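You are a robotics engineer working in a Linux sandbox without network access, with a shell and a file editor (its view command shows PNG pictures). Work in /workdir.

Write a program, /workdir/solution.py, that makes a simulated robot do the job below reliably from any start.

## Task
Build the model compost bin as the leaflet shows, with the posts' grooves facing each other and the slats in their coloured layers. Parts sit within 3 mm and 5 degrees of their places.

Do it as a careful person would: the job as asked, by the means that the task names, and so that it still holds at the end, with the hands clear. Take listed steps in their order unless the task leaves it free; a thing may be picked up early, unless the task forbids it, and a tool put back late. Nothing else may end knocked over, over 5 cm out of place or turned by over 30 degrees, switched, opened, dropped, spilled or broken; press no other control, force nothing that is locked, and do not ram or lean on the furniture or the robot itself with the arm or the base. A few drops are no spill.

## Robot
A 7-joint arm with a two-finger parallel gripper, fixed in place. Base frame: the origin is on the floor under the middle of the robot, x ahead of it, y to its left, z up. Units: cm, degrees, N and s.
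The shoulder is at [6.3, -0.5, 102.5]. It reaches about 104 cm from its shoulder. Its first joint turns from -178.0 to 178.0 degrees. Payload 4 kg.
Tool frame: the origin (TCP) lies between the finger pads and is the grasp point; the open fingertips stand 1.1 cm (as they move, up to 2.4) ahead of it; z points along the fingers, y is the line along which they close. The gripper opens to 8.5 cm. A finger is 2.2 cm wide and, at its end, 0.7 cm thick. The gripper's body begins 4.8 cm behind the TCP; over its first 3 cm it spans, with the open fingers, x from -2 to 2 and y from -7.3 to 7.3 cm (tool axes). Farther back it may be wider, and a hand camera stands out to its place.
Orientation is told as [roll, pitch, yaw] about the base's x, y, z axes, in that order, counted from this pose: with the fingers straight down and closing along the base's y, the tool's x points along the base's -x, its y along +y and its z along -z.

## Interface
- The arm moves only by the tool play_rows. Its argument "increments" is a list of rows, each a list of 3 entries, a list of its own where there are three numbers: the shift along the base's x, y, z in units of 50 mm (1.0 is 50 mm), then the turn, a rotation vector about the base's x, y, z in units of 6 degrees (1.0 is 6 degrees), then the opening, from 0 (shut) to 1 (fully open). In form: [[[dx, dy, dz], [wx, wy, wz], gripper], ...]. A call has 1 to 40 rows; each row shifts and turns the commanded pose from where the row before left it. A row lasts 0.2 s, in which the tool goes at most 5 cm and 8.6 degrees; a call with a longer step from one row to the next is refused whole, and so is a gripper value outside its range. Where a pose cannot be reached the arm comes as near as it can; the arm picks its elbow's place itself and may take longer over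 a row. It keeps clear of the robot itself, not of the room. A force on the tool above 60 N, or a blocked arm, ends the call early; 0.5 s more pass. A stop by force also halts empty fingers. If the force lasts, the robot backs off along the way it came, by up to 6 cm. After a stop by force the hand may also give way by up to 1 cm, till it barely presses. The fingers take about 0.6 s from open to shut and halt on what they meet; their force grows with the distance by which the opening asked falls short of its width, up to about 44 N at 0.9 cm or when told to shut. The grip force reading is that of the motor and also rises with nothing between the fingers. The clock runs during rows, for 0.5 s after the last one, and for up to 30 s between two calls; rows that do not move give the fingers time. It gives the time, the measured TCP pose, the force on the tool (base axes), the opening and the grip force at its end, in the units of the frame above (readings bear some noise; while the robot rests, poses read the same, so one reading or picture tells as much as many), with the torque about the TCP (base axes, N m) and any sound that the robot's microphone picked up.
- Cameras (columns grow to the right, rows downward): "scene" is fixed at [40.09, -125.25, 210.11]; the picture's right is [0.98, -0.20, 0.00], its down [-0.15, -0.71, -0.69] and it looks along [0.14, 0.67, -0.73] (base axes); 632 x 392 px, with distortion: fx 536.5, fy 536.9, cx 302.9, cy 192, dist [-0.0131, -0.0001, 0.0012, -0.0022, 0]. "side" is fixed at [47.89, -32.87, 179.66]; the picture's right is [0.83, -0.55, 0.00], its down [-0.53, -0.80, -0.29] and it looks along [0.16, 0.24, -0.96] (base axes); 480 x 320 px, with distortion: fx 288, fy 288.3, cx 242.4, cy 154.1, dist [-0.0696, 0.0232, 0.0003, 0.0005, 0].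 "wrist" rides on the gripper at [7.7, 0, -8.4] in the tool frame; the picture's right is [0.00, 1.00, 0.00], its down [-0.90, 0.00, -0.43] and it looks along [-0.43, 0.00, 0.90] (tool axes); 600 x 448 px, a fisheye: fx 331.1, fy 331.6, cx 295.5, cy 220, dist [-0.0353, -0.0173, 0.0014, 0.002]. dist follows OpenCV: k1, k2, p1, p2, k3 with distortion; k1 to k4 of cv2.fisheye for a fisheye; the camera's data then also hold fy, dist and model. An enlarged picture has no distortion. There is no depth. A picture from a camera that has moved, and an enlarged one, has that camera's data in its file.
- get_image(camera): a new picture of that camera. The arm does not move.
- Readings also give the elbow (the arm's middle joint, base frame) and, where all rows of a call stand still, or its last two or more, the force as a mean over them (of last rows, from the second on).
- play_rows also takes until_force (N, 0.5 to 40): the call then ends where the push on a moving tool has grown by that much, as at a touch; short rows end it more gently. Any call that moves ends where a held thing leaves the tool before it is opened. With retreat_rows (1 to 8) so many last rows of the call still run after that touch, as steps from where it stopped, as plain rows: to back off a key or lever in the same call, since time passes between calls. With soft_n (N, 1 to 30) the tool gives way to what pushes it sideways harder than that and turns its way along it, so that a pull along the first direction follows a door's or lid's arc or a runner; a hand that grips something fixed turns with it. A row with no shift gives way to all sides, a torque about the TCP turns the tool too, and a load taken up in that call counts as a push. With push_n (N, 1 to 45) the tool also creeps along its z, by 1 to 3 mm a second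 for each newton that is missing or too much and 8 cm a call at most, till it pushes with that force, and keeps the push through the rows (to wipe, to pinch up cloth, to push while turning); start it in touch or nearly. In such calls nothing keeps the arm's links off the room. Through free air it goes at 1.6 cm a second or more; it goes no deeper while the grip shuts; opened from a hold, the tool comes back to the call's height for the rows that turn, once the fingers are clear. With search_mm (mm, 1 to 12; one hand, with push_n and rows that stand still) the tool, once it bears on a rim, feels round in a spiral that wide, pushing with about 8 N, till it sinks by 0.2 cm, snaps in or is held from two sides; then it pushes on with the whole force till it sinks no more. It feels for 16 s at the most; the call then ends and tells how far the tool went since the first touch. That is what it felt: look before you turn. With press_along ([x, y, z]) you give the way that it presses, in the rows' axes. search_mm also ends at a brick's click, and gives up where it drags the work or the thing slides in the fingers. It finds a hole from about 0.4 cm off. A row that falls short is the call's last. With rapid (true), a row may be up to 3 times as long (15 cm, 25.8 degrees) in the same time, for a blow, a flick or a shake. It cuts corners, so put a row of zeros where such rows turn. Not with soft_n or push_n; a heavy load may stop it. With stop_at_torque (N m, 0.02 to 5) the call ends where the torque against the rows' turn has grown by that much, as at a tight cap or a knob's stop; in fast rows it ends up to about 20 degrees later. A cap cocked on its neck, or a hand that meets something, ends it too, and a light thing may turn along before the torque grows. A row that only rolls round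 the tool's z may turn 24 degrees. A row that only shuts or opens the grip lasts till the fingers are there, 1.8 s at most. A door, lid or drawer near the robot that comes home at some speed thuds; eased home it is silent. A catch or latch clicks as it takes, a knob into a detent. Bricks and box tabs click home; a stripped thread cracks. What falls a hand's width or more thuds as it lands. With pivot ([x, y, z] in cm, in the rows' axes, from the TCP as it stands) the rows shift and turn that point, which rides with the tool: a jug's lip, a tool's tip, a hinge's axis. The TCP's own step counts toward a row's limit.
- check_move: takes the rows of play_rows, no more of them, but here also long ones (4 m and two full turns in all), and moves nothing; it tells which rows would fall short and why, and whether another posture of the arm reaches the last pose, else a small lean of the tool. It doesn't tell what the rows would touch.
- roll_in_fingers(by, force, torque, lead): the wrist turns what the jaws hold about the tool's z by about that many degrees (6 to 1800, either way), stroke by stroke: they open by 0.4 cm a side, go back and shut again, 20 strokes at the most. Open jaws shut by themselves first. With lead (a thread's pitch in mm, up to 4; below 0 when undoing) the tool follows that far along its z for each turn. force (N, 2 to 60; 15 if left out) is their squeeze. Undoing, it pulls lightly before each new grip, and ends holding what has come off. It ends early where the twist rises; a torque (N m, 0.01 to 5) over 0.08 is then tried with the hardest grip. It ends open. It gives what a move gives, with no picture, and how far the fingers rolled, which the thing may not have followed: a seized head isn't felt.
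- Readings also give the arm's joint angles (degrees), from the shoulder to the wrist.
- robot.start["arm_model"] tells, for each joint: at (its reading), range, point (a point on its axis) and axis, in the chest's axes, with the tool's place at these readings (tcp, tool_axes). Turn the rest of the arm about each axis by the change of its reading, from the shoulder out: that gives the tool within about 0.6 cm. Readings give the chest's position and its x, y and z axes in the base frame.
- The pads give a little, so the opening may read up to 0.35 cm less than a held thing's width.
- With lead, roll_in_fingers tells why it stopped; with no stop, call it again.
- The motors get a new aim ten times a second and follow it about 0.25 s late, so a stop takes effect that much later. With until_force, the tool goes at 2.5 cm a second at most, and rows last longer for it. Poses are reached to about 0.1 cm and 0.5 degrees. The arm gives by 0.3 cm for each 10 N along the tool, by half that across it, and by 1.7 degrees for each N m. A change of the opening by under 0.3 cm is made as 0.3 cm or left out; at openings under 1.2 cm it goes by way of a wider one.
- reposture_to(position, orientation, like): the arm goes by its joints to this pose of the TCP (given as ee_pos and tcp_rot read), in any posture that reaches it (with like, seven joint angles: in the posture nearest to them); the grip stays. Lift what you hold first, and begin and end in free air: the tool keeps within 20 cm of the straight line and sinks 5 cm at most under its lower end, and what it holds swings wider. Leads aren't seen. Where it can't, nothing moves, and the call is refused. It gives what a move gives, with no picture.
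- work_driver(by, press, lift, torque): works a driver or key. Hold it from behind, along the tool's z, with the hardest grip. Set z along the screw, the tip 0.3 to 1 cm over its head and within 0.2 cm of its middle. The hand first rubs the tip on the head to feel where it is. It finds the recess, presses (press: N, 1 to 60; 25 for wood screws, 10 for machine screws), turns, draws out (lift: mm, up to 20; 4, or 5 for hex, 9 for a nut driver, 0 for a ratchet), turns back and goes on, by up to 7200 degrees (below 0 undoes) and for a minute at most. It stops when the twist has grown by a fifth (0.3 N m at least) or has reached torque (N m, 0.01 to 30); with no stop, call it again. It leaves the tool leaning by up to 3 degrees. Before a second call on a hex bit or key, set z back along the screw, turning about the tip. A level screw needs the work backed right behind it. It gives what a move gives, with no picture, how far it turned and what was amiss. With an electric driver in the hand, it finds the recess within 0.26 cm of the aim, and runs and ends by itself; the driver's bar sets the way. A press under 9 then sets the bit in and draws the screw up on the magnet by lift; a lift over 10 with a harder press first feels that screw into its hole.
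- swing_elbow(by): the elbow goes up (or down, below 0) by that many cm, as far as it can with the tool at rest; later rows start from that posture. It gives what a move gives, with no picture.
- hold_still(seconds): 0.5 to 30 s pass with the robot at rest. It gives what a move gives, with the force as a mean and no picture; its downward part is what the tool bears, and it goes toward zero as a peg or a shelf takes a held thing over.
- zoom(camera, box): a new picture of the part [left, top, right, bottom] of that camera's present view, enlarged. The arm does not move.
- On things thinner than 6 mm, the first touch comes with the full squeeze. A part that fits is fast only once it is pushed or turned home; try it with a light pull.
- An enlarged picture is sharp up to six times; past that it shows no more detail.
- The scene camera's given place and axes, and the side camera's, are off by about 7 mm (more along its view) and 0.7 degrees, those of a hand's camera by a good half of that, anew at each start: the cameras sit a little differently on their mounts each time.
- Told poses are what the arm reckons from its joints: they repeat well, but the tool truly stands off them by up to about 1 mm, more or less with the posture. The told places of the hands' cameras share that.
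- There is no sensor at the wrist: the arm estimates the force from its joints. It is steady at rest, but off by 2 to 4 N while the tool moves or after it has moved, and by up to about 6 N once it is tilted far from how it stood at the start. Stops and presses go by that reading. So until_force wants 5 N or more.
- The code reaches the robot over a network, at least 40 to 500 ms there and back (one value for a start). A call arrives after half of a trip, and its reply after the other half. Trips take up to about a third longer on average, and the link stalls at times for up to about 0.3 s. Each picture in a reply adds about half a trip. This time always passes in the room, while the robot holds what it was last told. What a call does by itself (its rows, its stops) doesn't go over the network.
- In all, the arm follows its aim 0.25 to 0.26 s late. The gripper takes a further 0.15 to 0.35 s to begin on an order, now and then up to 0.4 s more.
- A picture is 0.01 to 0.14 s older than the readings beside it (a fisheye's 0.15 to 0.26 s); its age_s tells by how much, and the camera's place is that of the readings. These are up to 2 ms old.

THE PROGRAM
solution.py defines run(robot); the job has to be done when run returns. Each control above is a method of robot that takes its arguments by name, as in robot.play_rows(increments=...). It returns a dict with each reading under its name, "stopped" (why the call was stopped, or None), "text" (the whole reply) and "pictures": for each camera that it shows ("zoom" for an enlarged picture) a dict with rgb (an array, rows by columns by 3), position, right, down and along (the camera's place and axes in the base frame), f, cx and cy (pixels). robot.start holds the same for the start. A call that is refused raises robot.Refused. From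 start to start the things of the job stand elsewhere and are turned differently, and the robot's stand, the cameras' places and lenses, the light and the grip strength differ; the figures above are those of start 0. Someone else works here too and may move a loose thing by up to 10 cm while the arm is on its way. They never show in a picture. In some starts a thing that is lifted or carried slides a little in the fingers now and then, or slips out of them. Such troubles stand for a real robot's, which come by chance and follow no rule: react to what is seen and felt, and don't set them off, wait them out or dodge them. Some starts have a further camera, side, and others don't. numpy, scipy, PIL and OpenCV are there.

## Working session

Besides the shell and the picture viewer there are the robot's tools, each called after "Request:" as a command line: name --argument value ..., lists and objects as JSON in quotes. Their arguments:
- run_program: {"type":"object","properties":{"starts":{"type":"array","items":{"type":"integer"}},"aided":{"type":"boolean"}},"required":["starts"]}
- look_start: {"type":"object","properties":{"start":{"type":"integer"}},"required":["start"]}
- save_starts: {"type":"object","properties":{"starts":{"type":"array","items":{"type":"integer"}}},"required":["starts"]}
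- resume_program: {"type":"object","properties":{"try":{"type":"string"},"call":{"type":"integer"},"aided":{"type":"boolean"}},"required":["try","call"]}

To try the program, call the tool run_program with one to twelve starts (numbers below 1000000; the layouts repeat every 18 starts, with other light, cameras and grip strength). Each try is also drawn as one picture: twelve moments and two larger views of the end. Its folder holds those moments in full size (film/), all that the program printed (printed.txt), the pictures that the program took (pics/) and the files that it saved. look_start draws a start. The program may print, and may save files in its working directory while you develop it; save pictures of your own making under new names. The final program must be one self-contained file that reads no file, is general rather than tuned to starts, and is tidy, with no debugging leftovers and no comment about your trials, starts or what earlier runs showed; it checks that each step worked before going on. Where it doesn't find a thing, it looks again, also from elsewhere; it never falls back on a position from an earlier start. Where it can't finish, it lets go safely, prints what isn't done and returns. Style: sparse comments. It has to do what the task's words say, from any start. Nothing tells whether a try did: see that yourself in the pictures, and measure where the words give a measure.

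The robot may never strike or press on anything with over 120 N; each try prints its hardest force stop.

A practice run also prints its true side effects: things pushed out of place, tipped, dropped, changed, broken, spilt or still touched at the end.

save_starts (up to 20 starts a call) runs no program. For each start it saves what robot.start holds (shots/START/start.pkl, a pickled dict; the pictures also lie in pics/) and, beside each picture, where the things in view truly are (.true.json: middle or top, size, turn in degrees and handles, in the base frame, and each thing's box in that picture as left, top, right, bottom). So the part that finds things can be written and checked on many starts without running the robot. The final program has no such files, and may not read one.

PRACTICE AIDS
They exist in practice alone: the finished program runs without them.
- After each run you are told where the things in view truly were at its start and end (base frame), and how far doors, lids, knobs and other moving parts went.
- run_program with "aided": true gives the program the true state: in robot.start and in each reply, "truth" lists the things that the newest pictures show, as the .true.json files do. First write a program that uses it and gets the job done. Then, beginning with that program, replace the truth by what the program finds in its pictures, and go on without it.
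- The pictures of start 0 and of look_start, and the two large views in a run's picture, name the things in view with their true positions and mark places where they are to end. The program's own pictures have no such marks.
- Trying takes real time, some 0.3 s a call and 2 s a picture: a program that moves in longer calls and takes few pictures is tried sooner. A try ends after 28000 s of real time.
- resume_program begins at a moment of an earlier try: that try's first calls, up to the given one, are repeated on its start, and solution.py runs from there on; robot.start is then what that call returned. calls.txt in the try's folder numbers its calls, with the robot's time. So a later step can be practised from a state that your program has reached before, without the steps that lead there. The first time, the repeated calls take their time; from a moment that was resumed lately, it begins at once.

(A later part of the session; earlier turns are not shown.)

View /workdir/view/a.png

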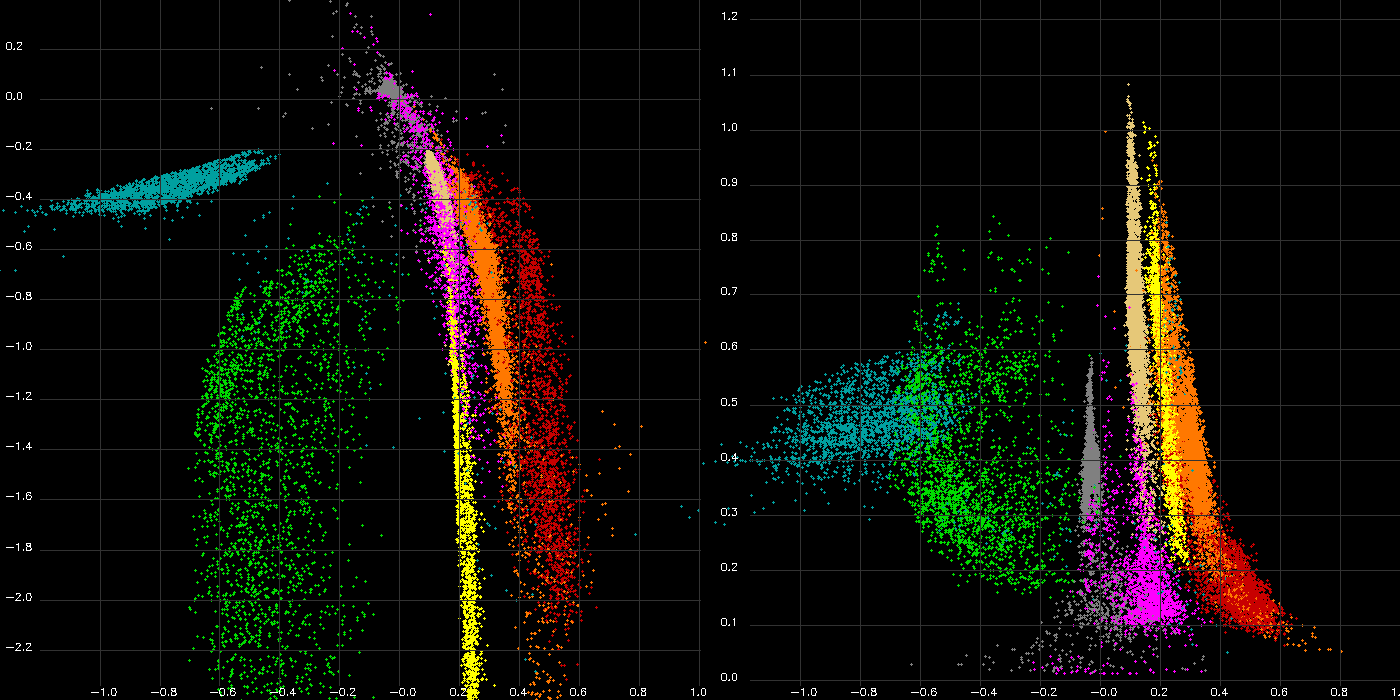

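```bash
cd /workdir && ls && wc -l src/*.py src_v1/*.py && cat src/a_geom.py
```

```text
ba.py
ba2.py
build.py
cal.pkl
col.py
data.py
devlib.py
dump.py
exp1.py
mont.py
montage.py
off.py
pics
runs
shots
sol.py
solution.py
src
src_v1
start0
summ.py
t1.py
t2.py
t3.py
t_cal.py
t_det.py
t_lat.py
t_ortho.py
t_plan.py
t_th.py
t_tint.py
tints.pkl
view
vis0.py
   262 src/a_geom.py
   190 src/b_vision.py
   147 src/c_detect.py
   156 src/d_arm.py
   130 src/e_plan.py
   346 src/f_scene.py
   286 src/g_job.py
   118 src/z_dbg.py
   231 src_v1/a_geom.py
   193 src_v1/b_vision.py
    83 src_v1/c_detect.py
   156 src_v1/d_arm.py
   130 src_v1/e_plan.py
   346 src_v1/f_scene.py
   286 src_v1/g_job.py
   118 src_v1/z_dbg.py
  3178 total
"""Builds the model compost bin. Units: cm, degrees, N."""
import itertools

import cv2
import numpy as np
from scipy import ndimage, optimize, sparse
from scipy.sparse.csgraph import dijkstra
from scipy.spatial.transform import Rotation

norm, inv = np.linalg.norm, np.linalg.inv
UP = np.array([0.0, 0.0, 1.0])


# ---------------------------------------------------------------- geometry

def spin(vector):
    return cv2.Rodrigues(np.radians(np.array(vector, float)))[0]


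def rx(angle):
    return spin([angle, 0, 0])


def ry(angle):
    return spin([0, angle, 0])


def rz(angle):
    return spin([0, 0, angle])


def pose(place=(0, 0, 0), axes=np.eye(3)):
    T = np.eye(4)
    T[:3, :3], T[:3, 3] = axes, place
    return T


def turned(axes):
    return pose(axes=axes)


def shifted(T, by):
    return pose(by) @ T


def raised(T, by):
    return shifted(T, by * UP)


def carry(T, points):
    return np.asarray(points, float) @ T[:3, :3].T + T[:3, 3]


def nudged(T, step):
    return T @ pose(step[:3], spin(step[3:]))


def difference(A, B):
    """Shift and rotation vector that lead from pose A to pose B, in the base's axes."""
    return B[:3, 3] - A[:3, 3], Rotation.from_matrix(B[:3, :3] @ A[:3, :3].T).as_rotvec(degrees=True)


def between(A, B, share):
    shift, turn = difference(A, B)
    return pose(A[:3, 3] + share * shift, spin(share * turn) @ A[:3, :3])


def bearing(v):
    return np.degrees(np.arctan2(v[..., 1], v[..., 0]))


def slant(v):
    return np.degrees(np.arctan2(np.hypot(v[..., 0], v[..., 1]), v[..., 2]))


def unit(v):
    return v / norm(v, axis=-1, keepdims=True)


def block(x, y, z):
    low, high = np.array([x, y, z], float).T
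    return pose((low + high) / 2), (high - low) / 2, False


def rod(radius, z):
    return pose([0, 0, (z[0] + z[1]) / 2]), np.array([radius, radius, (z[1] - z[0]) / 2]), True


def placed(T, solids, grow=0.0):
    return [(T @ S, half + grow, is_round) for S, half, is_round in solids]


class Solids:
    """A set of boxes and cylinders."""

    def __init__(self, solids):
        self.solids = list(solids)
        frames = np.array([s[0] for s in solids])
        self.axes, self.centre = frames[:, :3, :3], frames[:, None, :3, 3]
        self.half = np.array([s[1] for s in solids])[:, None]
        self.round = np.array([s[2] for s in solids])

    def plus(self, solids):
        return Solids(self.solids + solids)

    def distances(self, points, which=slice(None)):
        q = np.abs((points - self.centre[which]) @ self.axes[which])
        r = self.round[which]
        q[r, :, 0] = np.hypot(q[r, :, 0], q[r, :, 1])
        q -= self.half[which]
        q[r, :, 1] = -np.inf
        return norm(np.maximum(q, 0), axis=2) + np.minimum(q.max(2), 0)

    def gap(self, points, enough=3.0):
        """Least distance of the points from the solids, up to `enough`."""
        extent = (np.abs(self.axes) * self.half).sum(2) + enough
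        centre = self.centre[:, 0]
        points = points[points[:, 2] < (centre + extent)[:, 2].max()]
        if not len(points):
            return enough
        near = ((centre - extent < points.max(0)) & (centre + extent > points.min(0))).all(1)
        return min(enough, self.distances(points, near).min()) if near.any() else enough

    def hit(self, origins, ways):
        """How far along each way, in its own lengths, the first solid lies."""
        origins, ways = np.broadcast_arrays(origins, ways)
        if len(ways) > 3000:
            return np.concatenate([self.hit(origins[k:k + 3000], ways[k:k + 3000]) for k in range(0, len(ways), 3000)])
        o, d = (origins - self.centre) @ self.axes, ways @ self.axes + 1e-12
        first, second = (-self.half - o) / d, (self.half - o) / d
        enter, leave = np.minimum(first, second), np.maximum(first, second)
        r = self.round
        a, b = (d[r, :, :2] ** 2).sum(2), (d[r, :, :2] * o[r, :, :2]).sum(2)
        root = b * b - a * ((o[r, :, :2] ** 2).sum(2) - self.half[r, :, 0] ** 2)
        root = np.where(root > 0, np.sqrt(np.abs(root)), -1.0)
        enter[r, :, 0], leave[r, :, 0] = (-b - root) / a, (-b + root) / a
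        enter = np.maximum(enter.max(2), 0)
        return np.where(enter < leave.min(2), enter, np.inf).min(0)

    def hide(self, eye, points):
        return self.hit(eye, points - eye) < 1


def strokes(corners, piece, closed=True):
    """Short line segments along a polygon, leaving out its corners."""
    corners = np.array(corners, float)
    out = []
    for a, b in list(zip(corners, np.roll(corners, -1, 0)))[:None if closed else -1]:
        length = norm(b - a)
        rim = min(0.15, 0.12 * piece / length + 0.03 / length)
        p = a + np.linspace(rim, 1 - rim, max(1, round(length / piece)) + 1)[:, None] * (b - a)
        out.append(np.stack([p[:-1], p[1:]], 1))
    return np.concatenate(out)


def rectangle(a, b, z, x=0.0, y=0.0):
    return [[x + a, y + b, z], [x - a, y + b, z], [x - a, y - b, z], [x + a, y - b, z]]


def ring(radius, z, n=24):
    a = np.arange(n + 1) * 2 * np.pi / n
    radius *= 1 + (np.pi / n) ** 2 / 3
    p = np.stack([radius * np.cos(a), radius * np.sin(a), np.full(n + 1, z)], 1)
    return np.stack([p[:-1], p[1:]], 1)


def prism(outline, z0, z1, piece):
    xy = np.array(outline, float)[:, :2]
    ends = [strokes(np.c_[xy, np.full(len(xy), z)], piece) for z in (z0, z1)]
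    return ends + [strokes([[*p, z0], [*p, z1]], 2 * piece, False) for p in xy]


def skin(solids, spacing):
    """Points on the surfaces of solids."""
    out = []
    for S, half, is_round in solids:
        ticks = [np.linspace(-h, h, int(np.ceil(2 * h / spacing)) + 1) for h in half]
        if is_round:
            p = np.concatenate([ring(half[0], z, max(6, int(7 * half[0] / spacing)))[:, 0] for z in ticks[2]])
        else:
            p = np.array(list(itertools.product(*ticks)))
            p = p[(np.abs(p) > half - 1e-6).any(1)]
        out.append(carry(S, p))
    return np.concatenate(out)


def patches(solid, count=450):
    """Points on a solid, and their normals scaled by the area that each stands for."""
    S, half, is_round = solid
    cells = np.maximum(2, np.round(half * np.sqrt(count / 2 / (half @ np.roll(half, 1))))).astype(int)
    ticks = [((np.arange(n) + 0.5) / n * 2 - 1) * h for n, h in zip(cells, half)]
    points, normals = [], []
    for axis, side in itertools.product(range(3), (-1, 1)):
        p = np.array(list(itertools.product(*[[side * half[k]] if k == axis else ticks[k] for k in range(3)])))
        normal = np.tile(side * np.eye(3)[axis], (len(p), 1))
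        if is_round:
            p[:, :2] *= (np.abs(p[:, :2]).max(1) / (norm(p[:, :2], axis=1) + 1e-9))[:, None]
            normal = np.pi / 4 * (normal if axis == 2 else unit(p * [1, 1, 0]))
        points.append(carry(S, p))
        normals.append(normal * 4 * half.prod() / half[axis] / len(p))
    return np.concatenate(points), np.concatenate(normals)


class Shape:
    def __init__(self, solids, lines, core=None):
        self.solids, self.lines = solids, np.concatenate(lines)
        self.core = Solids(placed(np.eye(4), core or solids, -0.012))
        self.skin = skin(solids, 0.8)
        self.middle = (self.skin.min(0) + self.skin.max(0)) / 2
        self.points, self.normals = patches(solids[0])

    def facets(self, T, eye):
        """Surface points in pose T, and the area that each shows to an eye."""
        points = carry(T, self.points)
        return points, np.maximum(0, (self.normals @ T[:3, :3].T * unit(eye - points)).sum(1))

    def edges(self, eye):
        """The edge segments that an eye (in the shape's frame) sees."""
        lines = [self.lines]
        for S, (radius, _, h), is_round in self.solids:
            if is_round and norm(eye[:2]) > radius:
                for side in (1, -1):
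                    a = np.arctan2(eye[1], eye[0]) + side * np.arccos(radius / norm(eye[:2]))
                    p = S[:3, 3] + [radius * np.cos(a), radius * np.sin(a), 0]
                    lines.append(strokes([p - h * UP, p + h * UP], 0.6, False))
        lines = np.concatenate(lines)
        return lines[~self.core.hide(eye, lines.mean(1))]


# ---------------------------------------------------------------- the kit

TABLE = 74.0
BASE_H, SOCKET_DEPTH, SLOT_DEPTH, PITCH = 2.2, 1.5, 1.0, 7.0
POST_H, TUBE_H, SLAT_H, LID_H, COLLAR_H, BOARD_H = 11.1, 14.5, 3.2, 0.8, 2.0, 1.4
DIAL_R, DIAL_H, STEM_R, STEM_L, REST_TILT, BEVEL = 1.8, 1.2, 0.22, 7.0, 14.0, 0.15
CORNERS = [(-1, -1), (1, -1), (1, 1), (-1, 1)]
POST_SECTION = [(1.2, 1.2), (0.35, 1.2), (0.35, 0.6), (-0.35, 0.6), (-0.35, 1.2), (-1.2, 1.2), (-1.2, -1.2),
                (1.2, -1.2), (1.2, -0.35), (0.6, -0.35), (0.6, 0.35), (1.2, 0.35)]

SHAPES = {
    'base': Shape([block((-10, 10), (-10, 10), (-BASE_H, 0))],
                  [strokes(rectangle(10, 10, 0), 2.0), ring(1.15, 0, 12)]
                  + [strokes(rectangle(1.25, 1.25, 0, PITCH * a, PITCH * b), 0.8) for a, b in CORNERS]),
    'post': Shape([block((-1.2, 1.2), (-1.2, 1.2), (0, POST_H))], prism(POST_SECTION, 0, POST_H, 0.45)),
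    'tube': Shape([rod(1.1, (0, TUBE_H))], [ring(1.1, 0), ring(1.1, TUBE_H), ring(0.55, TUBE_H, 12)]),
    'slat': Shape([block((-6.35, 6.35), (-0.3, 0.3), (0, SLAT_H))],
                  [strokes([[-6.3, y, z], [6.3, y, z]], 1.2, False) for y in (-0.3, 0.3) for z in (BEVEL, SLAT_H - BEVEL)]
                  + [strokes([[x, y, 0.2], [x, y, SLAT_H - 0.2]], 1.0, False) for x in (-6.33, 6.33) for y in (-0.3, 0.3)]
                  + [strokes([[x, -0.26, z], [x, 0.26, z]], 0.13, False) for x in (-6.33, 6.33) for z in (0.1, SLAT_H - 0.1)],
                  [block((-6.33, 6.33), (-0.3, 0.3), (BEVEL, SLAT_H - BEVEL))]),
    'lid': Shape([block((-8.7, 8.7), (-8.7, 8.7), (0, LID_H)), rod(2.2, (LID_H, LID_H + COLLAR_H))],
                 [strokes(rectangle(8.7, 8.7, z), 1.2) for z in (0, LID_H)]
                 + [ring(2.2, LID_H + 0.02), ring(2.2, LID_H + COLLAR_H), ring(1.2, LID_H + COLLAR_H)]),
    'thermometer': Shape([rod(DIAL_R, (0, DIAL_H)), rod(STEM_R, (0.6 - STEM_L, 0))],
                         [ring(DIAL_R, 0), ring(DIAL_R, DIAL_H)]),
    'holder': Shape([rod(1.1, (0, 7.0))], [ring(1.1, 0.02), ring(1.1, 7.0), ring(0.32, 7.0, 8)]),
    'socket': Shape([block((-1, 1), (-1, 1), (-1, -0.5))], [strokes(rectangle(1.25, 1.25, 0), 0.35)]),
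    'hole': Shape([block((-0.5, 0.5), (-0.5, 0.5), (-1, -0.5))], [ring(1.15, 0)]),
    'slot': Shape([block((-6, 6), (-0.2, 0.2), (-1, -0.5))], [strokes(rectangle(6.4, 0.35, 0), 0.4)]),
}
SHAPES['rack'] = SHAPES['tray'] = Shape([block((-14.9, 14.9), (-15.2, 15.2), (-BOARD_H, 0))],
                                        [strokes(rectangle(14.9, 15.2, 0), 2.0)])
```

```bash
cd /workdir && cat src/b_vision.py
```

```text
# ---------------------------------------------------------------- pictures and model fitting

class View:
    """One picture with its camera; `mount` corrects the told place of the camera."""

    def __init__(self, picture, mount, hand=(), white=None):
        self.rgb = picture['rgb']
        self.image = self.rgb.astype(np.float32)
        u, _, vt = np.linalg.svd(np.stack([picture[k] for k in ('right', 'down', 'along')], 1))
        self.told = pose(picture['position'], u @ vt)
        self.focal = np.array([picture['f'], picture.get('fy', picture['f'])])
        self.centre = np.array([picture['cx'], picture['cy']])
        self.fisheye = picture['dist'] if picture.get('model') == 'fisheye' else None
        self.size = np.array(self.rgb.shape[1::-1])
        self.hand, self.white, self.tensor = list(hand), white, (None, None)
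        self.remount(mount)

    def remount(self, mount):
        T = nudged(self.told, mount)
        self.axes, self.eye, self.plans = T[:3, :3], T[:3, 3], {}
        return self

    def project(self, points):
        q = (points - self.eye) @ self.axes
        if self.fisheye is None:
            return q[..., :2] / np.maximum(q[..., 2:], 1e-3) * self.focal + self.centre
        h = np.hypot(q[..., 0], q[..., 1]) + 1e-9
        t = np.minimum(np.arctan2(h, q[..., 2]), 1.5)
        t = t * np.polyval([*self.fisheye[::-1], 1], t * t)
        return q[..., :2] * (t / h)[..., None] * self.focal + self.centre

    def covers(self, uv, rim=3):
        inside = ((uv > rim) & (uv < self.size - 1 - rim)).all(-1)
        return inside if self.fisheye is None else inside & (norm((uv - self.centre) / self.focal, axis=-1) < 0.97)

    def scale(self, points):
        return self.focal[0] / norm(points - self.eye, axis=-1)

    def sample(self, image, uv):
        flat = uv.reshape(-1, uv.shape[-2], 2).astype(np.float32)
        out = cv2.remap(image, flat, None, cv2.INTER_LINEAR, borderMode=cv2.BORDER_REPLICATE)
        return out.reshape(uv.shape[:-1] + image.shape[2:])

    def gradients(self, blur):
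        """Colour structure tensor, scaled so that a step of one level gives one."""
        blur = max(1.0, round(2 * blur) / 2)
        if blur != self.tensor[0]:
            smooth = cv2.GaussianBlur(self.image, (0, 0), blur)
            gx, gy = (cv2.Sobel(smooth, cv2.CV_32F, *d, scale=blur * 2.5 / 8) for d in ((1, 0), (0, 1)))
            self.tensor = blur, np.stack([(gx * gx).mean(2), (gx * gy).mean(2), (gy * gy).mean(2)], 2)
        return self.tensor[1]

    def visible(self, shape, T, others):
        lines = shape.edges(carry(inv(T), self.eye))
        world = carry(T, lines)
        uv = self.project(world)
        keep = self.covers(uv).all(1) & (norm(uv[:, 1] - uv[:, 0], axis=1) > 1.5)
        return lines[keep & ~Solids(self.hand + list(others)).hide(self.eye, world.reshape(-1, 3)).reshape(-1, 2).any(1)]

    def match(self, lines, reach):
        """For each segment the picture edge near it: point, normal, contrast and weight."""
        uv = self.project(lines)
        along, middle = uv[:, 1] - uv[:, 0], uv.mean(1)
        normal = unit(along)[:, ::-1] * [1, -1]
        step = np.maximum(0.6, reach * self.scale(lines.mean(1)) / 8)
        ticks = np.arange(-14, 15)
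        grid = (uv[:, 0, None, None] + along[:, None, None] * np.linspace(0.05, 0.95, 9)[:, None, None]
                + (normal * step[:, None])[:, None, None] * ticks[:, None])
        profile = self.sample(self.image, grid).mean(1)
        slope = norm(ndimage.gaussian_filter1d(profile, 1.5, axis=1, order=1), axis=2) * 2.2
        peak = (slope[:, 1:-1] >= slope[:, :-2]) & (slope[:, 1:-1] > slope[:, 2:])
        merit = peak * np.sqrt(slope[:, 1:-1]) * np.maximum(0, 1 - (ticks[1:-1] / 10) ** 2)
        i, k = np.arange(len(lines)), merit.argmax(1) + 1
        a, b, c = slope[i, k - 1], slope[i, k], slope[i, k + 1]
        offset = (ticks[k] + 0.5 * (a - c) / np.minimum(a - 2 * b + c, -1e-6)) * step
        contrast = np.where(merit.max(1) > 0, b, 0)
        apart = middle[:, None] - middle[None]
        crowded = ((np.abs(normal @ normal.T) > 0.95) & (np.abs((apart * normal[:, None]).sum(2)) < 4)
                   & (np.abs((apart * unit(along)[:, None]).sum(2)) < 0.45 * norm(along, axis=1)[:, None])
                   & (norm(lines.mean(1)[:, None] - lines.mean(1), axis=2) > 0.25)).any(1)
        weight = np.clip((contrast - 2) / 6, 0, 1) * np.where(crowded, 0.2, 1.0)
        return middle + normal * np.where(contrast > 0, offset, 0)[:, None], normal, contrast, weight

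    def misfit(self, lines, matches):
        """Distances (cm) of segments from the edges that they were matched to."""
        point, normal = matches[:2]
        return ((self.project(lines).mean(1) - point) * normal).sum(1) / self.scale(lines.mean(1))


def descend(residual, x, sigma, weight, noise, rounds=4):
    """Robust least squares with a prior of the given spread around zero; spread 0 fixes a value."""
    free = np.flatnonzero(sigma)
    x = np.array(x, float)
    for _ in range(rounds):
        r = residual(x)
        J = np.stack([(residual(x + 1e-3 * np.eye(len(x))[k]) - r) / 1e-3 for k in free], 1)
        w = weight / (1 + (r / noise) ** 2) / (2 * noise) ** 2
        x[free] -= np.linalg.solve(J.T @ (J * w[:, None]) + np.diag(sigma[free] ** -2.0),
                                   J.T @ (w * r) + x[free] * sigma[free] ** -2.0)
    return x


def fit(views, shape, T, sigma, others=(), reach=0.3, frame=None):
    """Pose of a shape by its edges, and the share of its edges that the pictures confirm.

    `sigma` is the spread of the guess T along and about the axes of `frame`."""
    frame = pose(carry(T, shape.middle)) if frame is None else frame
    rest, x, sigma = inv(frame) @ T, np.zeros(6), np.array(sigma, float)
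    finest = 2.5 / max(v.scale(frame[:3, 3]) for v in views)
    for window in [max(finest, reach / 2 ** k) for k in range(5)]:
        T = nudged(frame, x) @ rest
        seen = [(v, lines) for v in views for lines in [v.visible(shape, T, others)] if len(lines)]
        if sum(len(lines) for _, lines in seen) < 8:
            return T, 0.0
        matches = [v.match(carry(T, lines), window) for v, lines in seen]

        def residual(y):
            S = nudged(frame, y) @ rest
            return np.concatenate([v.misfit(carry(S, lines), m) for (v, lines), m in zip(seen, matches)])

        x = descend(residual, x, sigma, np.concatenate([m[3] for m in matches]), window / 4)
    contrast = np.concatenate([m[2] for m in matches])
    close = np.abs(residual(x)) < np.concatenate([0.025 + 0.6 / v.scale(carry(T, l.mean(1))) for v, l in seen])
    return nudged(frame, x) @ rest, float(np.mean(close & (contrast > 3.5)))


def scan(views, shape, guesses, span, step, others=(), keep=3, plane=np.eye(3)[:2]):
    """The best few poses among the guesses, each shifted over a grid in a plane, judged by edges."""
    ticks = np.arange(-round(span / step), round(span / step) + 1) * step
    shifts = np.array(list(itertools.product(ticks, ticks))) @ plane
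    found = []
    for T in guesses:
        total, count = np.zeros(len(shifts)), 10
        for v in views:
            lines = carry(T, v.visible(shape, T, others))
            if not len(lines):
                continue
            lines = lines[::1 + len(lines) // 90]
            uv, middle = v.project(lines), lines.mean(1)
            ny, nx = (unit(uv[:, 1] - uv[:, 0]) * [-1, 1]).T
            tensor = v.sample(v.gradients(0.6 * step * v.scale(middle[0])), v.project(middle + shifts[:, None]))
            across = (tensor * np.stack([nx * nx, 2 * nx * ny, ny * ny], 1)).sum(2)
            energy = tensor[..., 0] + tensor[..., 2]
            total += ((2 * across - energy) / (energy + 60) * (energy / (energy + 1000) + 1) / 2).sum(1)
            count += len(lines)
        found.append((total.max() / count, shifted(T, shifts[total.argmax()])))
    return [T for _, T in sorted(found, key=lambda f: -f[0])[:keep]]


def fit_held(views, shape, T, sigma, pads):
    """Pose of a held part: as it was taken, unless a slide along the pads fits clearly better."""
    firm = fit(views, shape, T, sigma * [0.3, 1, 0.2, 1, 0.1, 1], (), 0.15, pads)
    if firm[1] > 0.95:
        return firm
    guesses = [pads @ turned(ry(a)) @ inv(pads) @ T for a in np.arange(-18, 18.1, 1.5)]
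    guesses = [T] + [S for span in (0.5, 1.4) for S in scan(views, shape, guesses, span, span / 16, (), 3, pads[:3, [0, 2]].T)]

    def merit(found):
        return found[1] - 0.01 * norm(np.r_[difference(np.eye(4), inv(pads) @ found[0] @ inv(T) @ pads)] / sigma * [1, 0, 1, 0, 1, 0]) ** 2

    slid = max((fit(views, shape, S, sigma, (), 0.15, pads) for S in guesses), key=merit)
    log('     tight %.2f loose %.2f' % (firm[1], slid[1]), np.r_[difference(np.eye(4), inv(pads) @ slid[0] @ inv(T) @ pads)])  #DBG
    return slid if merit(slid) > firm[1] + 0.05 else firm


def calibrate(views, base, mount, others=()):
    """Error of the camera's mount and pose of the base, from pictures of the base."""
    shape = SHAPES['base']
    flat = [2, 2, 1, 0.2, 0.2, 5]
    seen = []
    for v in views:
        guesses = [raised(base, h) @ turned(rz(a)) for a in range(-4, 5, 2) for h in (-2, -1, 0, 1, 2)]
        guesses = scan([v.remount(mount)], shape, guesses, 2.0, 0.15, others)
        T, share = max((fit([v], shape, S, [1, 1, 2, 2, 2, 3], others) for S in guesses), key=lambda f: f[1])
        if share > 0.6:
            lines = v.visible(shape, T, others)
            seen.append((v, lines, v.match(carry(T, lines), 0.1)))
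    if len(seen) < 4:
        return None

    def residual(x):
        T = nudged(base, x[6:])
        return np.concatenate([v.remount(x[:6]).misfit(carry(T, lines), m) for v, lines, m in seen])

    x = np.r_[mount, np.zeros(6)]
    for noise in (1.0, 0.3, 0.1, 0.04):
        x = descend(residual, x, np.array([1.0] * 6 + flat), np.concatenate([m[3] for *_, m in seen]), noise)
    return x[:6], nudged(base, x[6:]), float(np.median(np.abs(residual(x))))
```

```bash
cd /workdir && cat src/c_detect.py
```

```text
# ---------------------------------------------------------------- finding things by colour

CELL = 0.2
GROUND = np.stack(np.meshgrid(np.arange(24, 96, CELL), np.arange(-80, 64, CELL), [0.0], indexing='ij'), -1)[:, :, 0]
# Ranges, with their softness, of log(red / green), log(blue / green) and green.
MATERIALS = {
    'base': ((-0.1, 0.1, 0.06), (-0.14, 0.18, 0.08), (0.26, 0.62, 0.08)),
    'steel': ((-0.1, 0.1, 0.06), (-0.14, 0.18, 0.08), (0.3, 2, 0.1)),
    'wood': ((0.05, 0.21, 0.05), (-0.55, -0.16, 0.08), (0.5, 2, 0.1)),
    'post': ((0.21, 0.55, 0.05), (-1.2, -0.25, 0.1), (0.2, 2, 0.1)),
    'lid': ((-3, -0.3, 0.1), (-0.62, 0.1, 0.1), (-1, 2, 0.1)),
    'brown': ((0.24, 0.75, 0.08), (-4, 1, 0.1), (-1, 0.38, 0.08)),
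    'green': ((-0.8, -0.12, 0.1), (-4, -0.55, 0.1), (-1, 2, 0.1)),
    'yellow': ((0.04, 0.34, 0.08), (-4, -0.7, 0.15), (0.36, 2, 0.08)),
}


def band(x, low, high, soft):
    return np.clip((x - low) / soft + 0.5, 0, 1) * np.clip((high - x) / soft + 0.5, 0, 1)


def table_white(views):
    samples = []
    for v in views:
        uv = v.project(GROUND[60:300:4, 50:620:4] + TABLE * UP)
        samples.append(v.sample(v.image, uv)[v.covers(uv)])
    table = np.concatenate(samples)
    level = table.min(1)
    return np.median(table[(level >= np.percentile(level, 70)) & (level <= np.percentile(level, 92))], 0)


def tint(view, material):
    """How well each pixel matches a material, judged against the white of the table."""
    grain = float(np.clip(view.focal[0] / 500, 1, 2.5))
    r, g, b = cv2.split((cv2.GaussianBlur(view.image, (0, 0), 0.7 * grain) + 2) / (view.white + 2))
    red, blue = np.log(r / g), np.log(b / g)
    if material == 'tube':
        return band(r - g, -0.04, 0.05, 0.02) * band(g - b, -1, 0.11, 0.03) * band(g, -1, 0.29, 0.06)
    reds, blues, greens = MATERIALS[material]
    match = band(red, *reds) * band(blue, *blues) * band(g, *greens)
    if material != 'steel':
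        return match
    busy = np.hypot(cv2.Sobel(g, -1, 1, 0), cv2.Sobel(g, -1, 0, 1)) * grain
    return cv2.blur(cv2.erode(match, np.ones((3, 3))) * np.clip(busy / 0.3 - 0.3, 0, 1), (int(7 * grain),) * 2).clip(0, 1)


def colour_share(views, material, shape, T, others):
    """The share of a shape's visible surface that has the material's colour."""
    matching, total = 0.0, 0.5
    for v in views:
        points, area = shape.facets(T, v.eye)
        uv = v.project(points)
        area = area * (v.covers(uv) & ~Solids(v.hand + list(others)).hide(v.eye, points))
        matching, total = matching + area @ v.sample(tint(v, material), uv), total + area.sum()
    return matching / total


def unobstructed(view, z, solids):
    """The coarse cells of a plane in whose direction the picture shows none of the solids."""
    points = GROUND[1::3, 1::3] + z * UP
    free = view.covers(view.project(points), 8)
    free[free] = ~Solids(solids).hide(view.eye, view.eye + 1.5 * (points[free] - view.eye))
    return cv2.erode(free.astype(np.float32), np.ones((3, 3)))


def plan_view(views, material, heights, known=()):
    """Map of a material over the table: where the pictures agree on it at the given heights."""
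    total = weight = 1e-4
    for v in views:
        match = np.sqrt(tint(v, material))
        for z in heights:
            if z not in v.plans:
                points = GROUND[1::3, 1::3] + z * UP
                sharpness = np.minimum(v.scale(points) / 6, 2.0) ** 3
                v.plans[z] = v.project(points).astype(np.float32), (unobstructed(v, z, v.hand) * sharpness).astype(np.float32)
            uv, w = v.plans[z]
            uv, w = (cv2.resize(a, GROUND.shape[1::-1]) for a in (uv, w * unobstructed(v, z, known) if known else w))
            total, weight = total + w * v.sample(match, uv), weight + w
    return ((total / (weight + 0.05)) ** 2).astype(np.float32)


def peaks(plan, half, yaws, count, least=0.2, contrast=0.8):
    """Places and turns at which a rectangle of the given half size stands out in a map."""
    n = int((np.hypot(*half) + 1) / CELL) + 2
    offsets = np.stack(np.meshgrid(*[np.arange(-n, n + 1) * CELL] * 2, indexing='ij'), -1)
    score, turn = np.full(plan.shape, -1.0), np.zeros(plan.shape)
    for yaw in yaws:
        out = (np.abs(offsets @ rz(yaw)[:2, :2]) - half).max(-1)
        inside, around = band(out, -99, 0, CELL), band(out, 0, 1, CELL)
        match = cv2.filter2D(plan, -1, inside / inside.sum() - contrast * around / around.sum())
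        score, turn = np.maximum(score, match), np.where(match > score, yaw, turn)
    found = []
    while len(found) < count and score.max() > least:
        at = np.unravel_index(score.argmax(), score.shape)
        T = pose(GROUND[at], rz(turn[at]))
        found.append((T, float(score[at])))
        score[(np.abs(carry(inv(T), GROUND)[..., :2]) < 2 * np.array(half) + 0.6).all(-1)] = -1
    return found


def covered(view, solids):
    """The pixels of an enlarged picture that show one of the solids."""
    uv = np.stack(np.meshgrid(*[np.arange(2.5, n, 6) for n in view.size]), -1)
    rays = np.dstack([(uv - view.centre) / view.focal, np.ones(uv.shape[:2])]) @ view.axes.T
    hit = np.isfinite(Solids(solids).hit(view.eye, rays.reshape(-1, 3))).reshape(uv.shape[:2])
    return cv2.resize(hit.astype(np.float32), view.rgb.shape[1::-1])


def evidence(view, material, alike, screens):
    """For each pixel, how much it speaks for or against a thing of the material that is not yet known."""
    vote = tint(view, material) - 0.45
    vote = np.where(covered(view, view.hand + screens) > 0.2, np.maximum(vote, 0), vote) * (covered(view, view.hand + alike) < 0.2)
    vote[[0, -1]] = vote[:, [0, -1]] = 0
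    return cv2.GaussianBlur(vote, (0, 0), 2.0)


def lump(views, votes, centre, world):
    """Middle and long axis of the largest piece of free space near a centre that all pictures vote for."""
    ticks = np.arange(-11, 11.1, 0.4)
    grid = np.stack(np.meshgrid(ticks, ticks, np.arange(0.2, 20, 0.4), indexing='ij'), -1) + [*centre[:2], TABLE]
    opinions = np.array([v.sample(vote, v.project(grid)) for v, vote in zip(views, votes)])
    full = (np.maximum(opinions, 0) + 2 * np.minimum(opinions, 0)).sum(0) > 0.7
    full[full] = world.distances(grid[full]).min(0) > 0
    pieces, count = ndimage.label(full, np.ones((3, 3, 3)))
    points = grid[pieces == np.bincount(pieces.ravel())[1:].argmax() + 1] if count else []
    if len(points) < 20:
        return None
    return points.mean(0), np.linalg.eigh(np.cov(points.T))[1][:, 2]


def cover_best(views, votes, shape, T, floor):
    """The pose near T in which the shape's outlines hold the most votes, and their sum."""
    frame = pose(carry(T, shape.middle))
    rest = inv(frame) @ T

    def loss(x):
        S, total = nudged(frame, x) @ rest, 0.0
        for v, vote in zip(views, votes):
            points, area = shape.facets(S, v.eye)
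            total -= (area * np.clip((points[:, 2] - floor) / 0.3 + 0.5, 0, 1)) @ v.sample(vote, v.project(points))
        return total

    best = optimize.minimize(loss, np.zeros(6), method='Nelder-Mead', options=dict(
        initial_simplex=np.r_[np.zeros((1, 6)), np.diag([0.8, 0.8, -0.8, 12, 12, 12])], xatol=0.1, fatol=0.02, maxfev=450))
    return nudged(frame, best.x) @ rest, -best.fun
```

```bash
cd /workdir && cat src/d_arm.py src/e_plan.py
```

```text
# ---------------------------------------------------------------- the arm

SHOULDER = np.array([6.0, 0.0, 102.48])
UPPER_ARM, FOREARM, HAND_LENGTH, FULL_OPENING = 42.07, 31.44, 30.95, 8.5
FINGERS_DOWN = np.diag([-1.0, 1.0, -1.0])


class Trouble(Exception):
    """A step did not go as planned."""


def attitude(heading, lean=0.0):
    """Tool axes with the camera's side towards `heading` and the fingers leaning that way."""
    return rz(heading + 180) @ FINGERS_DOWN @ ry(lean)


def joints_for(T):
    """Joint angles with the elbow straight above the arm, or None if the pose is out of range."""
    w = T[:3, 3] - HAND_LENGTH * T[:3, 2] - SHOULDER
    d, out = norm(w), np.hypot(w[0], w[1])
    if not (36 < d < 73 and out > 14):
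        return None
    j1 = bearing(w)
    j4 = np.degrees(np.arccos((d * d - UPPER_ARM ** 2 - FOREARM ** 2) / (2 * UPPER_ARM * FOREARM)))
    j2 = slant(w) - np.degrees(np.arccos((d * d + UPPER_ARM ** 2 - FOREARM ** 2) / (2 * UPPER_ARM * d)))
    M = (rz(j1) @ ry(j2 + j4)).T @ T[:3, :3] * [-1, -1, 1]
    s = 1 if M[0, 2] >= 0 else -1
    j5, j6, j7 = -bearing(s * M[:, 2]), s * slant(M[:, 2]), -bearing(s * M[2] * [-1, 1, 0])
    return np.array([j1, j2, 0, j4, j5, j6, j7]) if 15 < j6 < 113 and abs(j7) < 168 else None


def tool_for(q):
    fore = rz(q[0]) @ ry(q[1] + q[3])
    R = fore @ rz(-q[4]) @ ry(q[5]) @ rz(180 - q[6])
    return pose(SHOULDER + UPPER_ARM * (rz(q[0]) @ ry(q[1]))[:, 2] + FOREARM * fore[:, 2] + HAND_LENGTH * R[:, 2], R)


def strain(T):
    """Cost of a pose near the ends of the arm's range."""
    q = joints_for(T)
    if q is None:
        return np.inf
    return float(sum(max(0, x) ** 2 for x in ((32 - q[3]) / 14, (abs(q[6]) - 140) / 25, (q[5] - 100) / 10, (35 - q[5]) / 15)))


def fingertip(width):
    return np.sqrt(5.715 ** 2 - (width / 2 - 0.55) ** 2) - 3.29


def link(a, b, radius, half_x):
    a, b = np.array([0, *a]), np.array([0, *b])
    return pose((a + b) / 2, rx(bearing((b - a)[1:]))), np.array([half_x, norm(b - a) / 2 + 0.6 * radius, radius]), False


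def hand_solids(width):
    y, z, k = width / 2, fingertip(width), width / FULL_OPENING
    finger = [block((-1.1, 1.1), (y, y + 0.75), (z - 1.3, z)), block((-1.1, 1.1), (y, y + 1.4), (z - 4.0, z - 1.3)),
              link((y + 0.8, z - 4.7), (y + 2.5, z - 5.1), 0.75, 1.4),
              link((y + 2.5, z - 5.1), (5.6 + 1.0 * k, -6.5 - 2.0 * k), 0.75, 1.35),
              link((1.3, -8.4), (y + 0.7, z - 5.3), 0.6, 1.95), link((3.0, -9.0), (5.6 + 1.0 * k, -6.5 - 2.0 * k), 0.75, 1.35)]
    body = [block((-2, 2), (-2.3, 2.3), (-7.8, -4.8)), block((-3.1, 3.1), (-4.2, 4.2), (-10.2, -7.8)),
            block((-5.35, -3), (-1.65, 1.65), (-12.1, -8.4)), rod(3.75, (-14.2, -10.2)), rod(4.7, (-31, -14.2)),
            block((3.3, 7.7), (-4.5, 4.5), (-16.3, -14.2))]
    return finger + placed(turned(rz(180)), finger) + body


CAMERA_BOX = (pose([8.2, 0, -9.95], ry(-25.5)), np.array([1.3, 1.6, 1.3]), False)
HAND_SKINS = {}


def hand_skin(width):
    key = round(width, 1)
    if key not in HAND_SKINS:
        solids = hand_solids(key) + [CAMERA_BOX]
        HAND_SKINS[key] = np.concatenate([skin([s], 0.7 if s[0][2, 3] > -7.5 else 1.5) for s in solids])
    return HAND_SKINS[key]


class Arm:
    """Moves the tool; `aim` is the commanded pose and `tool` the measured one."""

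    def __init__(self, robot):
        self.robot = robot
        self.opening = FULL_OPENING
        self.read(robot.start)
        self.aim = self.tool

    def read(self, reply):
        R = Rotation.from_euler('xyz', reply['tcp_rot'], degrees=True).as_matrix()
        self.tool = pose(reply['ee_pos'], R @ FINGERS_DOWN)
        self.width, self.force = reply['grip_width'], np.array(reply['force'])
        self.joints, self.stopped = np.array(reply['joint angles']), reply['stopped']
        self.reply = reply  #DBG

    def follow(self, path, pace=4.0, **options):
        """Goes through the poses at `pace` cm a row; returns False if something stopped it."""
        rows, grip = [], self.opening / FULL_OPENING
        for A, B in zip([self.aim] + path, path + path[-1:] * 2):
            shift, turn = difference(A, B)
            n = int(max(norm(shift) / pace, norm(turn) / (1.8 * max(pace, 2.0)))) + 1
            rows += [[(shift / n / 5).tolist(), (turn / n / 6).tolist(), grip]] * n
        rows.append([[0, 0, 0], [0, 0, 0], grip])
        for k in range(0, len(rows), 40):
            self.read(self.robot.play_rows(increments=rows[k:k + 40], **options))
            note_reply(self.reply)  #DBG
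            if self.stopped:
                self.aim = self.tool
                return False
        self.aim = path[-1]
        return True

    def move(self, *path, pace=4.0):
        """A move through free air."""
        for _ in range(3):
            if not self.follow(list(path), pace):
                raise Trouble('the arm was stopped: %s' % self.stopped)
            shift, turn = difference(self.aim, self.tool)
            if norm(shift) < 0.16 and norm(turn) < 0.8:
                return
            log('   off', shift, turn, self.joints)  #DBG
            self.aim, path = self.tool, path[-1:]
        if norm(shift) > 0.5 or norm(turn) > 2:
            raise Trouble('the arm fell short of its goal')

    def settle(self, goal, points, tolerance):
        """Moves end a little off, by chance: steps aside and back till the points are over their marks."""
        wanted = carry(goal, points)
        for k in range(20):
            miss, limit = (carry(self.tool, points) - wanted) * [1, 1, 0], tolerance * (1 + k / 15)
            if norm(miss, axis=1).max() < limit:
                break
            if norm(miss - miss.mean(0), axis=1).max() > 0.7 * limit:
                aim = pose(self.aim[:3, 3], rz(0.3 * difference(self.tool, goal)[1][2]) @ self.aim[:3, :3])
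                aside = pose(aim[:3, 3], rz((2.4 + k % 3 * 0.4) * (-1) ** k) @ aim[:3, :3])
            else:
                aim = shifted(self.aim, -0.4 * miss.mean(0))
                aside = shifted(aim, rz(137 * k) @ [0.5, 0, 0])
            if not self.follow([aside, aside, aim]):
                raise Trouble('the arm was stopped: %s' % self.stopped)
        log('   settled', k, '%.3f' % norm(miss, axis=1).max())  #DBG

    def set_opening(self, opening):
        self.opening = float(np.clip(opening, 0, FULL_OPENING))
        self.follow([self.aim] * 2)

    def raise_elbow(self):
        if abs(self.joints[2]) > 28:
            log('   elbow', self.joints)  #DBG
            self.read(self.robot.swing_elbow(by=30))

    def reposture(self, T):
        angles = Rotation.from_matrix(T[:3, :3] @ FINGERS_DOWN).as_euler('xyz', degrees=True)
        self.read(self.robot.reposture_to(position=T[:3, 3].tolist(), orientation=angles.tolist(), like=joints_for(T).tolist()))
        self.aim = self.tool


# ---------------------------------------------------------------- grasps and paths

class Part:
    def __init__(self, kind, T, colour=None):
        self.kind, self.shape, self.T, self.colour = kind, SHAPES[kind], T, colour
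        self.name = '%s %s' % (colour, kind) if colour else kind

    def solids(self, grow=0.0):
        return placed(self.T, self.shape.solids, grow)

    @property
    def middle(self):
        return carry(self.T, self.shape.middle)

    @property
    def upright(self):
        return slant(self.T[:3, 2]) < 8


class Grasp:
    """A tool pose in the frame of a part."""

    def __init__(self, G, width, cost):
        self.G, self.width, self.cost = G, width, cost


def backed(T, by):
    return shifted(T, -by * T[:3, 2])


def grasps_of(kind):
    """Grasps by width, headings, leans and contacts: point, depth between the fingers and cost."""
    all_round, quarters, leans = range(0, 360, 15), range(0, 360, 90), range(-60, 61, 5)
    table = {
        'post': [(2.4, quarters, leans, [([0, 0, POST_H - 1.5], 1.0, 0)])],
        'tube': [(2.2, all_round, leans[::2], [([0, 0, TUBE_H - 1.5], 1.0, 0)])],
        'slat': [(0.6, (0, 180), leans, [([x, 0, SLAT_H - down], 1.0, (x / 2.5) ** 2 + 0.8 - down)
                                         for x in np.arange(-3, 3.1, 0.5) for down in (0.2, 0.5, 0.8)])],
        'lid': [(4.4, all_round, leans[8:-8], [([0, 0, LID_H + up], 1.0, up - 1.3) for up in (1.35, 1.55, 1.75)])],
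        'thermometer': [(2 * DIAL_R, all_round, range(-48, 121, 6), [([0, 0, z], 1.0, 2 * z - 1.2) for z in (0.6, 1.0, 1.3)]),
                        (2 * STEM_R, all_round, range(82, 181, 7), [([0, 0, z], depth, 3.5 - 2 * depth)
                                                                    for z in (-1.7, -2.4, -3.5, -5.0) for depth in (0.45, 1.0)])],
    }
    return [Grasp(backed(pose(contact, attitude(heading, lean)), fingertip(width) - depth), width, cost)
            for width, headings, leans, contacts in table[kind]
            for heading in headings for lean in leans for contact, depth, cost in contacts]


GRASPS = {kind: grasps_of(kind) for kind in ('post', 'tube', 'slat', 'lid', 'thermometer')}
SYMMETRY = {'post': 1, 'tube': 24, 'slat': 2, 'lid': 4, 'thermometer': 24}
PLAY, BACK_OFF = 1.4, 5.0


def awkward(T):
    """Cost of a leaning tool; the camera sees worse from below."""
    lean = 180 - slant(T[:3, 2])
    return (lean / 35) ** 2 * (1 if T[2, 0] > -0.02 else 2.5) + (T[2, 1] / 0.15) ** 2 if lean < 75 else np.inf


def cramped(world, poses, width):
    gap = min(world.gap(carry(T, hand_skin(width)), 0.6) for T in poses)
    return np.inf if gap < 0.12 else 3 * ((0.6 - gap) / 0.45) ** 2


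def best_transfer(T, lift, grasps, goals, drop, pick_world, place_world, bound=np.inf):
    """Cheapest grasp and goal to bring a part from T to a goal. With T None it is already held."""
    options = []
    for g in grasps:
        cost = g.cost
        if T is not None:
            at = T @ g.G
            cost += awkward(at)
            cost += strain(at) + 0.5 * strain(raised(at, lift)) if cost < bound else 0
        for goal in goals if cost < bound else ():
            to = goal @ g.G
            total = cost + awkward(to)
            if total < bound:
                options.append((total + strain(to) + 0.5 * strain(raised(to, drop + 1.5)), g, goal))
    best, picks = None, {}
    for cost, g, goal in sorted(options, key=lambda o: o[0]):
        if cost >= bound:
            break
        if g not in picks:
            picks[g] = 0 if T is None else cramped(
                pick_world, [backed(T @ g.G, d) for d in (0, 1, 2.5, BACK_OFF)] + [raised(T @ g.G, lift)], g.width + PLAY)
        cost += picks[g]
        if cost < bound:
            cost += max(cramped(place_world, [raised(goal @ g.G, h) for h in np.linspace(0, drop + 1, 5)], g.width + 0.8),
                        cramped(place_world, [goal @ g.G], g.width) / 2)
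        if cost < bound:
            bound, best = cost, (cost, g, goal)
    return best


def lifted(T, height):
    """The pose at a greater height, drawn towards the robot if it would be out of reach."""
    T = raised(T, max(0.0, height - T[2, 3]))
    inward = unit((SHOULDER - T[:3, 3]) * [1, 1, 0])
    return next((S for d in range(0, 16) for S in [shifted(T, d * inward)] if joints_for(S) is not None), None)


def line(A, B, step=1.5):
    shift, turn = difference(A, B)
    return [between(A, B, s) for s in np.linspace(0, 1, int(max(norm(shift) / step, norm(turn) / (3 * step))) + 2)[1:]]


def route(start, goal, body, world, ceiling):
    """Poses that lead the body (points in the tool's frame) from start to goal, over everything on long ways."""
    def clear(path, margin):
        return all(world.gap(carry(T, body), 2.0) >= margin for T in path)

    ends = min(1.5, 0.8 * min(world.gap(carry(T, body)) for T in (start, goal)))
    shift, turn = difference(start, goal)
    if norm(shift[:2]) < 9 and norm(turn) < 35:
        for path in ([goal], [raised(start, max(0, shift[2])), raised(goal, max(0, -shift[2])), goal]):
            poses = [T for A, B in zip([start] + path, path) for T in line(A, B)]
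            if clear(poses, ends) and all(joints_for(T) is not None for T in poses[-1:] + path):
                return path
    for extra in (0, 3, 6, 10):
        a, b = (lifted(T, ceiling + extra + T[2, 3] - carry(T, body)[:, 2].min()) for T in (start, goal))
        if a is None or b is None:
            continue
        qa, qb = joints_for(a), joints_for(b)
        n = int(max(norm(a[:3, 3] - b[:3, 3]) / 3.3, np.abs(qb - qa).max() / 5.5, norm(difference(a, b)[1]) / 6)) + 1
        swing = [tool_for(q) for q in np.linspace(qa, qb, n + 1)]
        if clear(swing, 1.5) and clear(line(start, a) + line(b, goal), ends):
            return swing + [goal]
    return None
```

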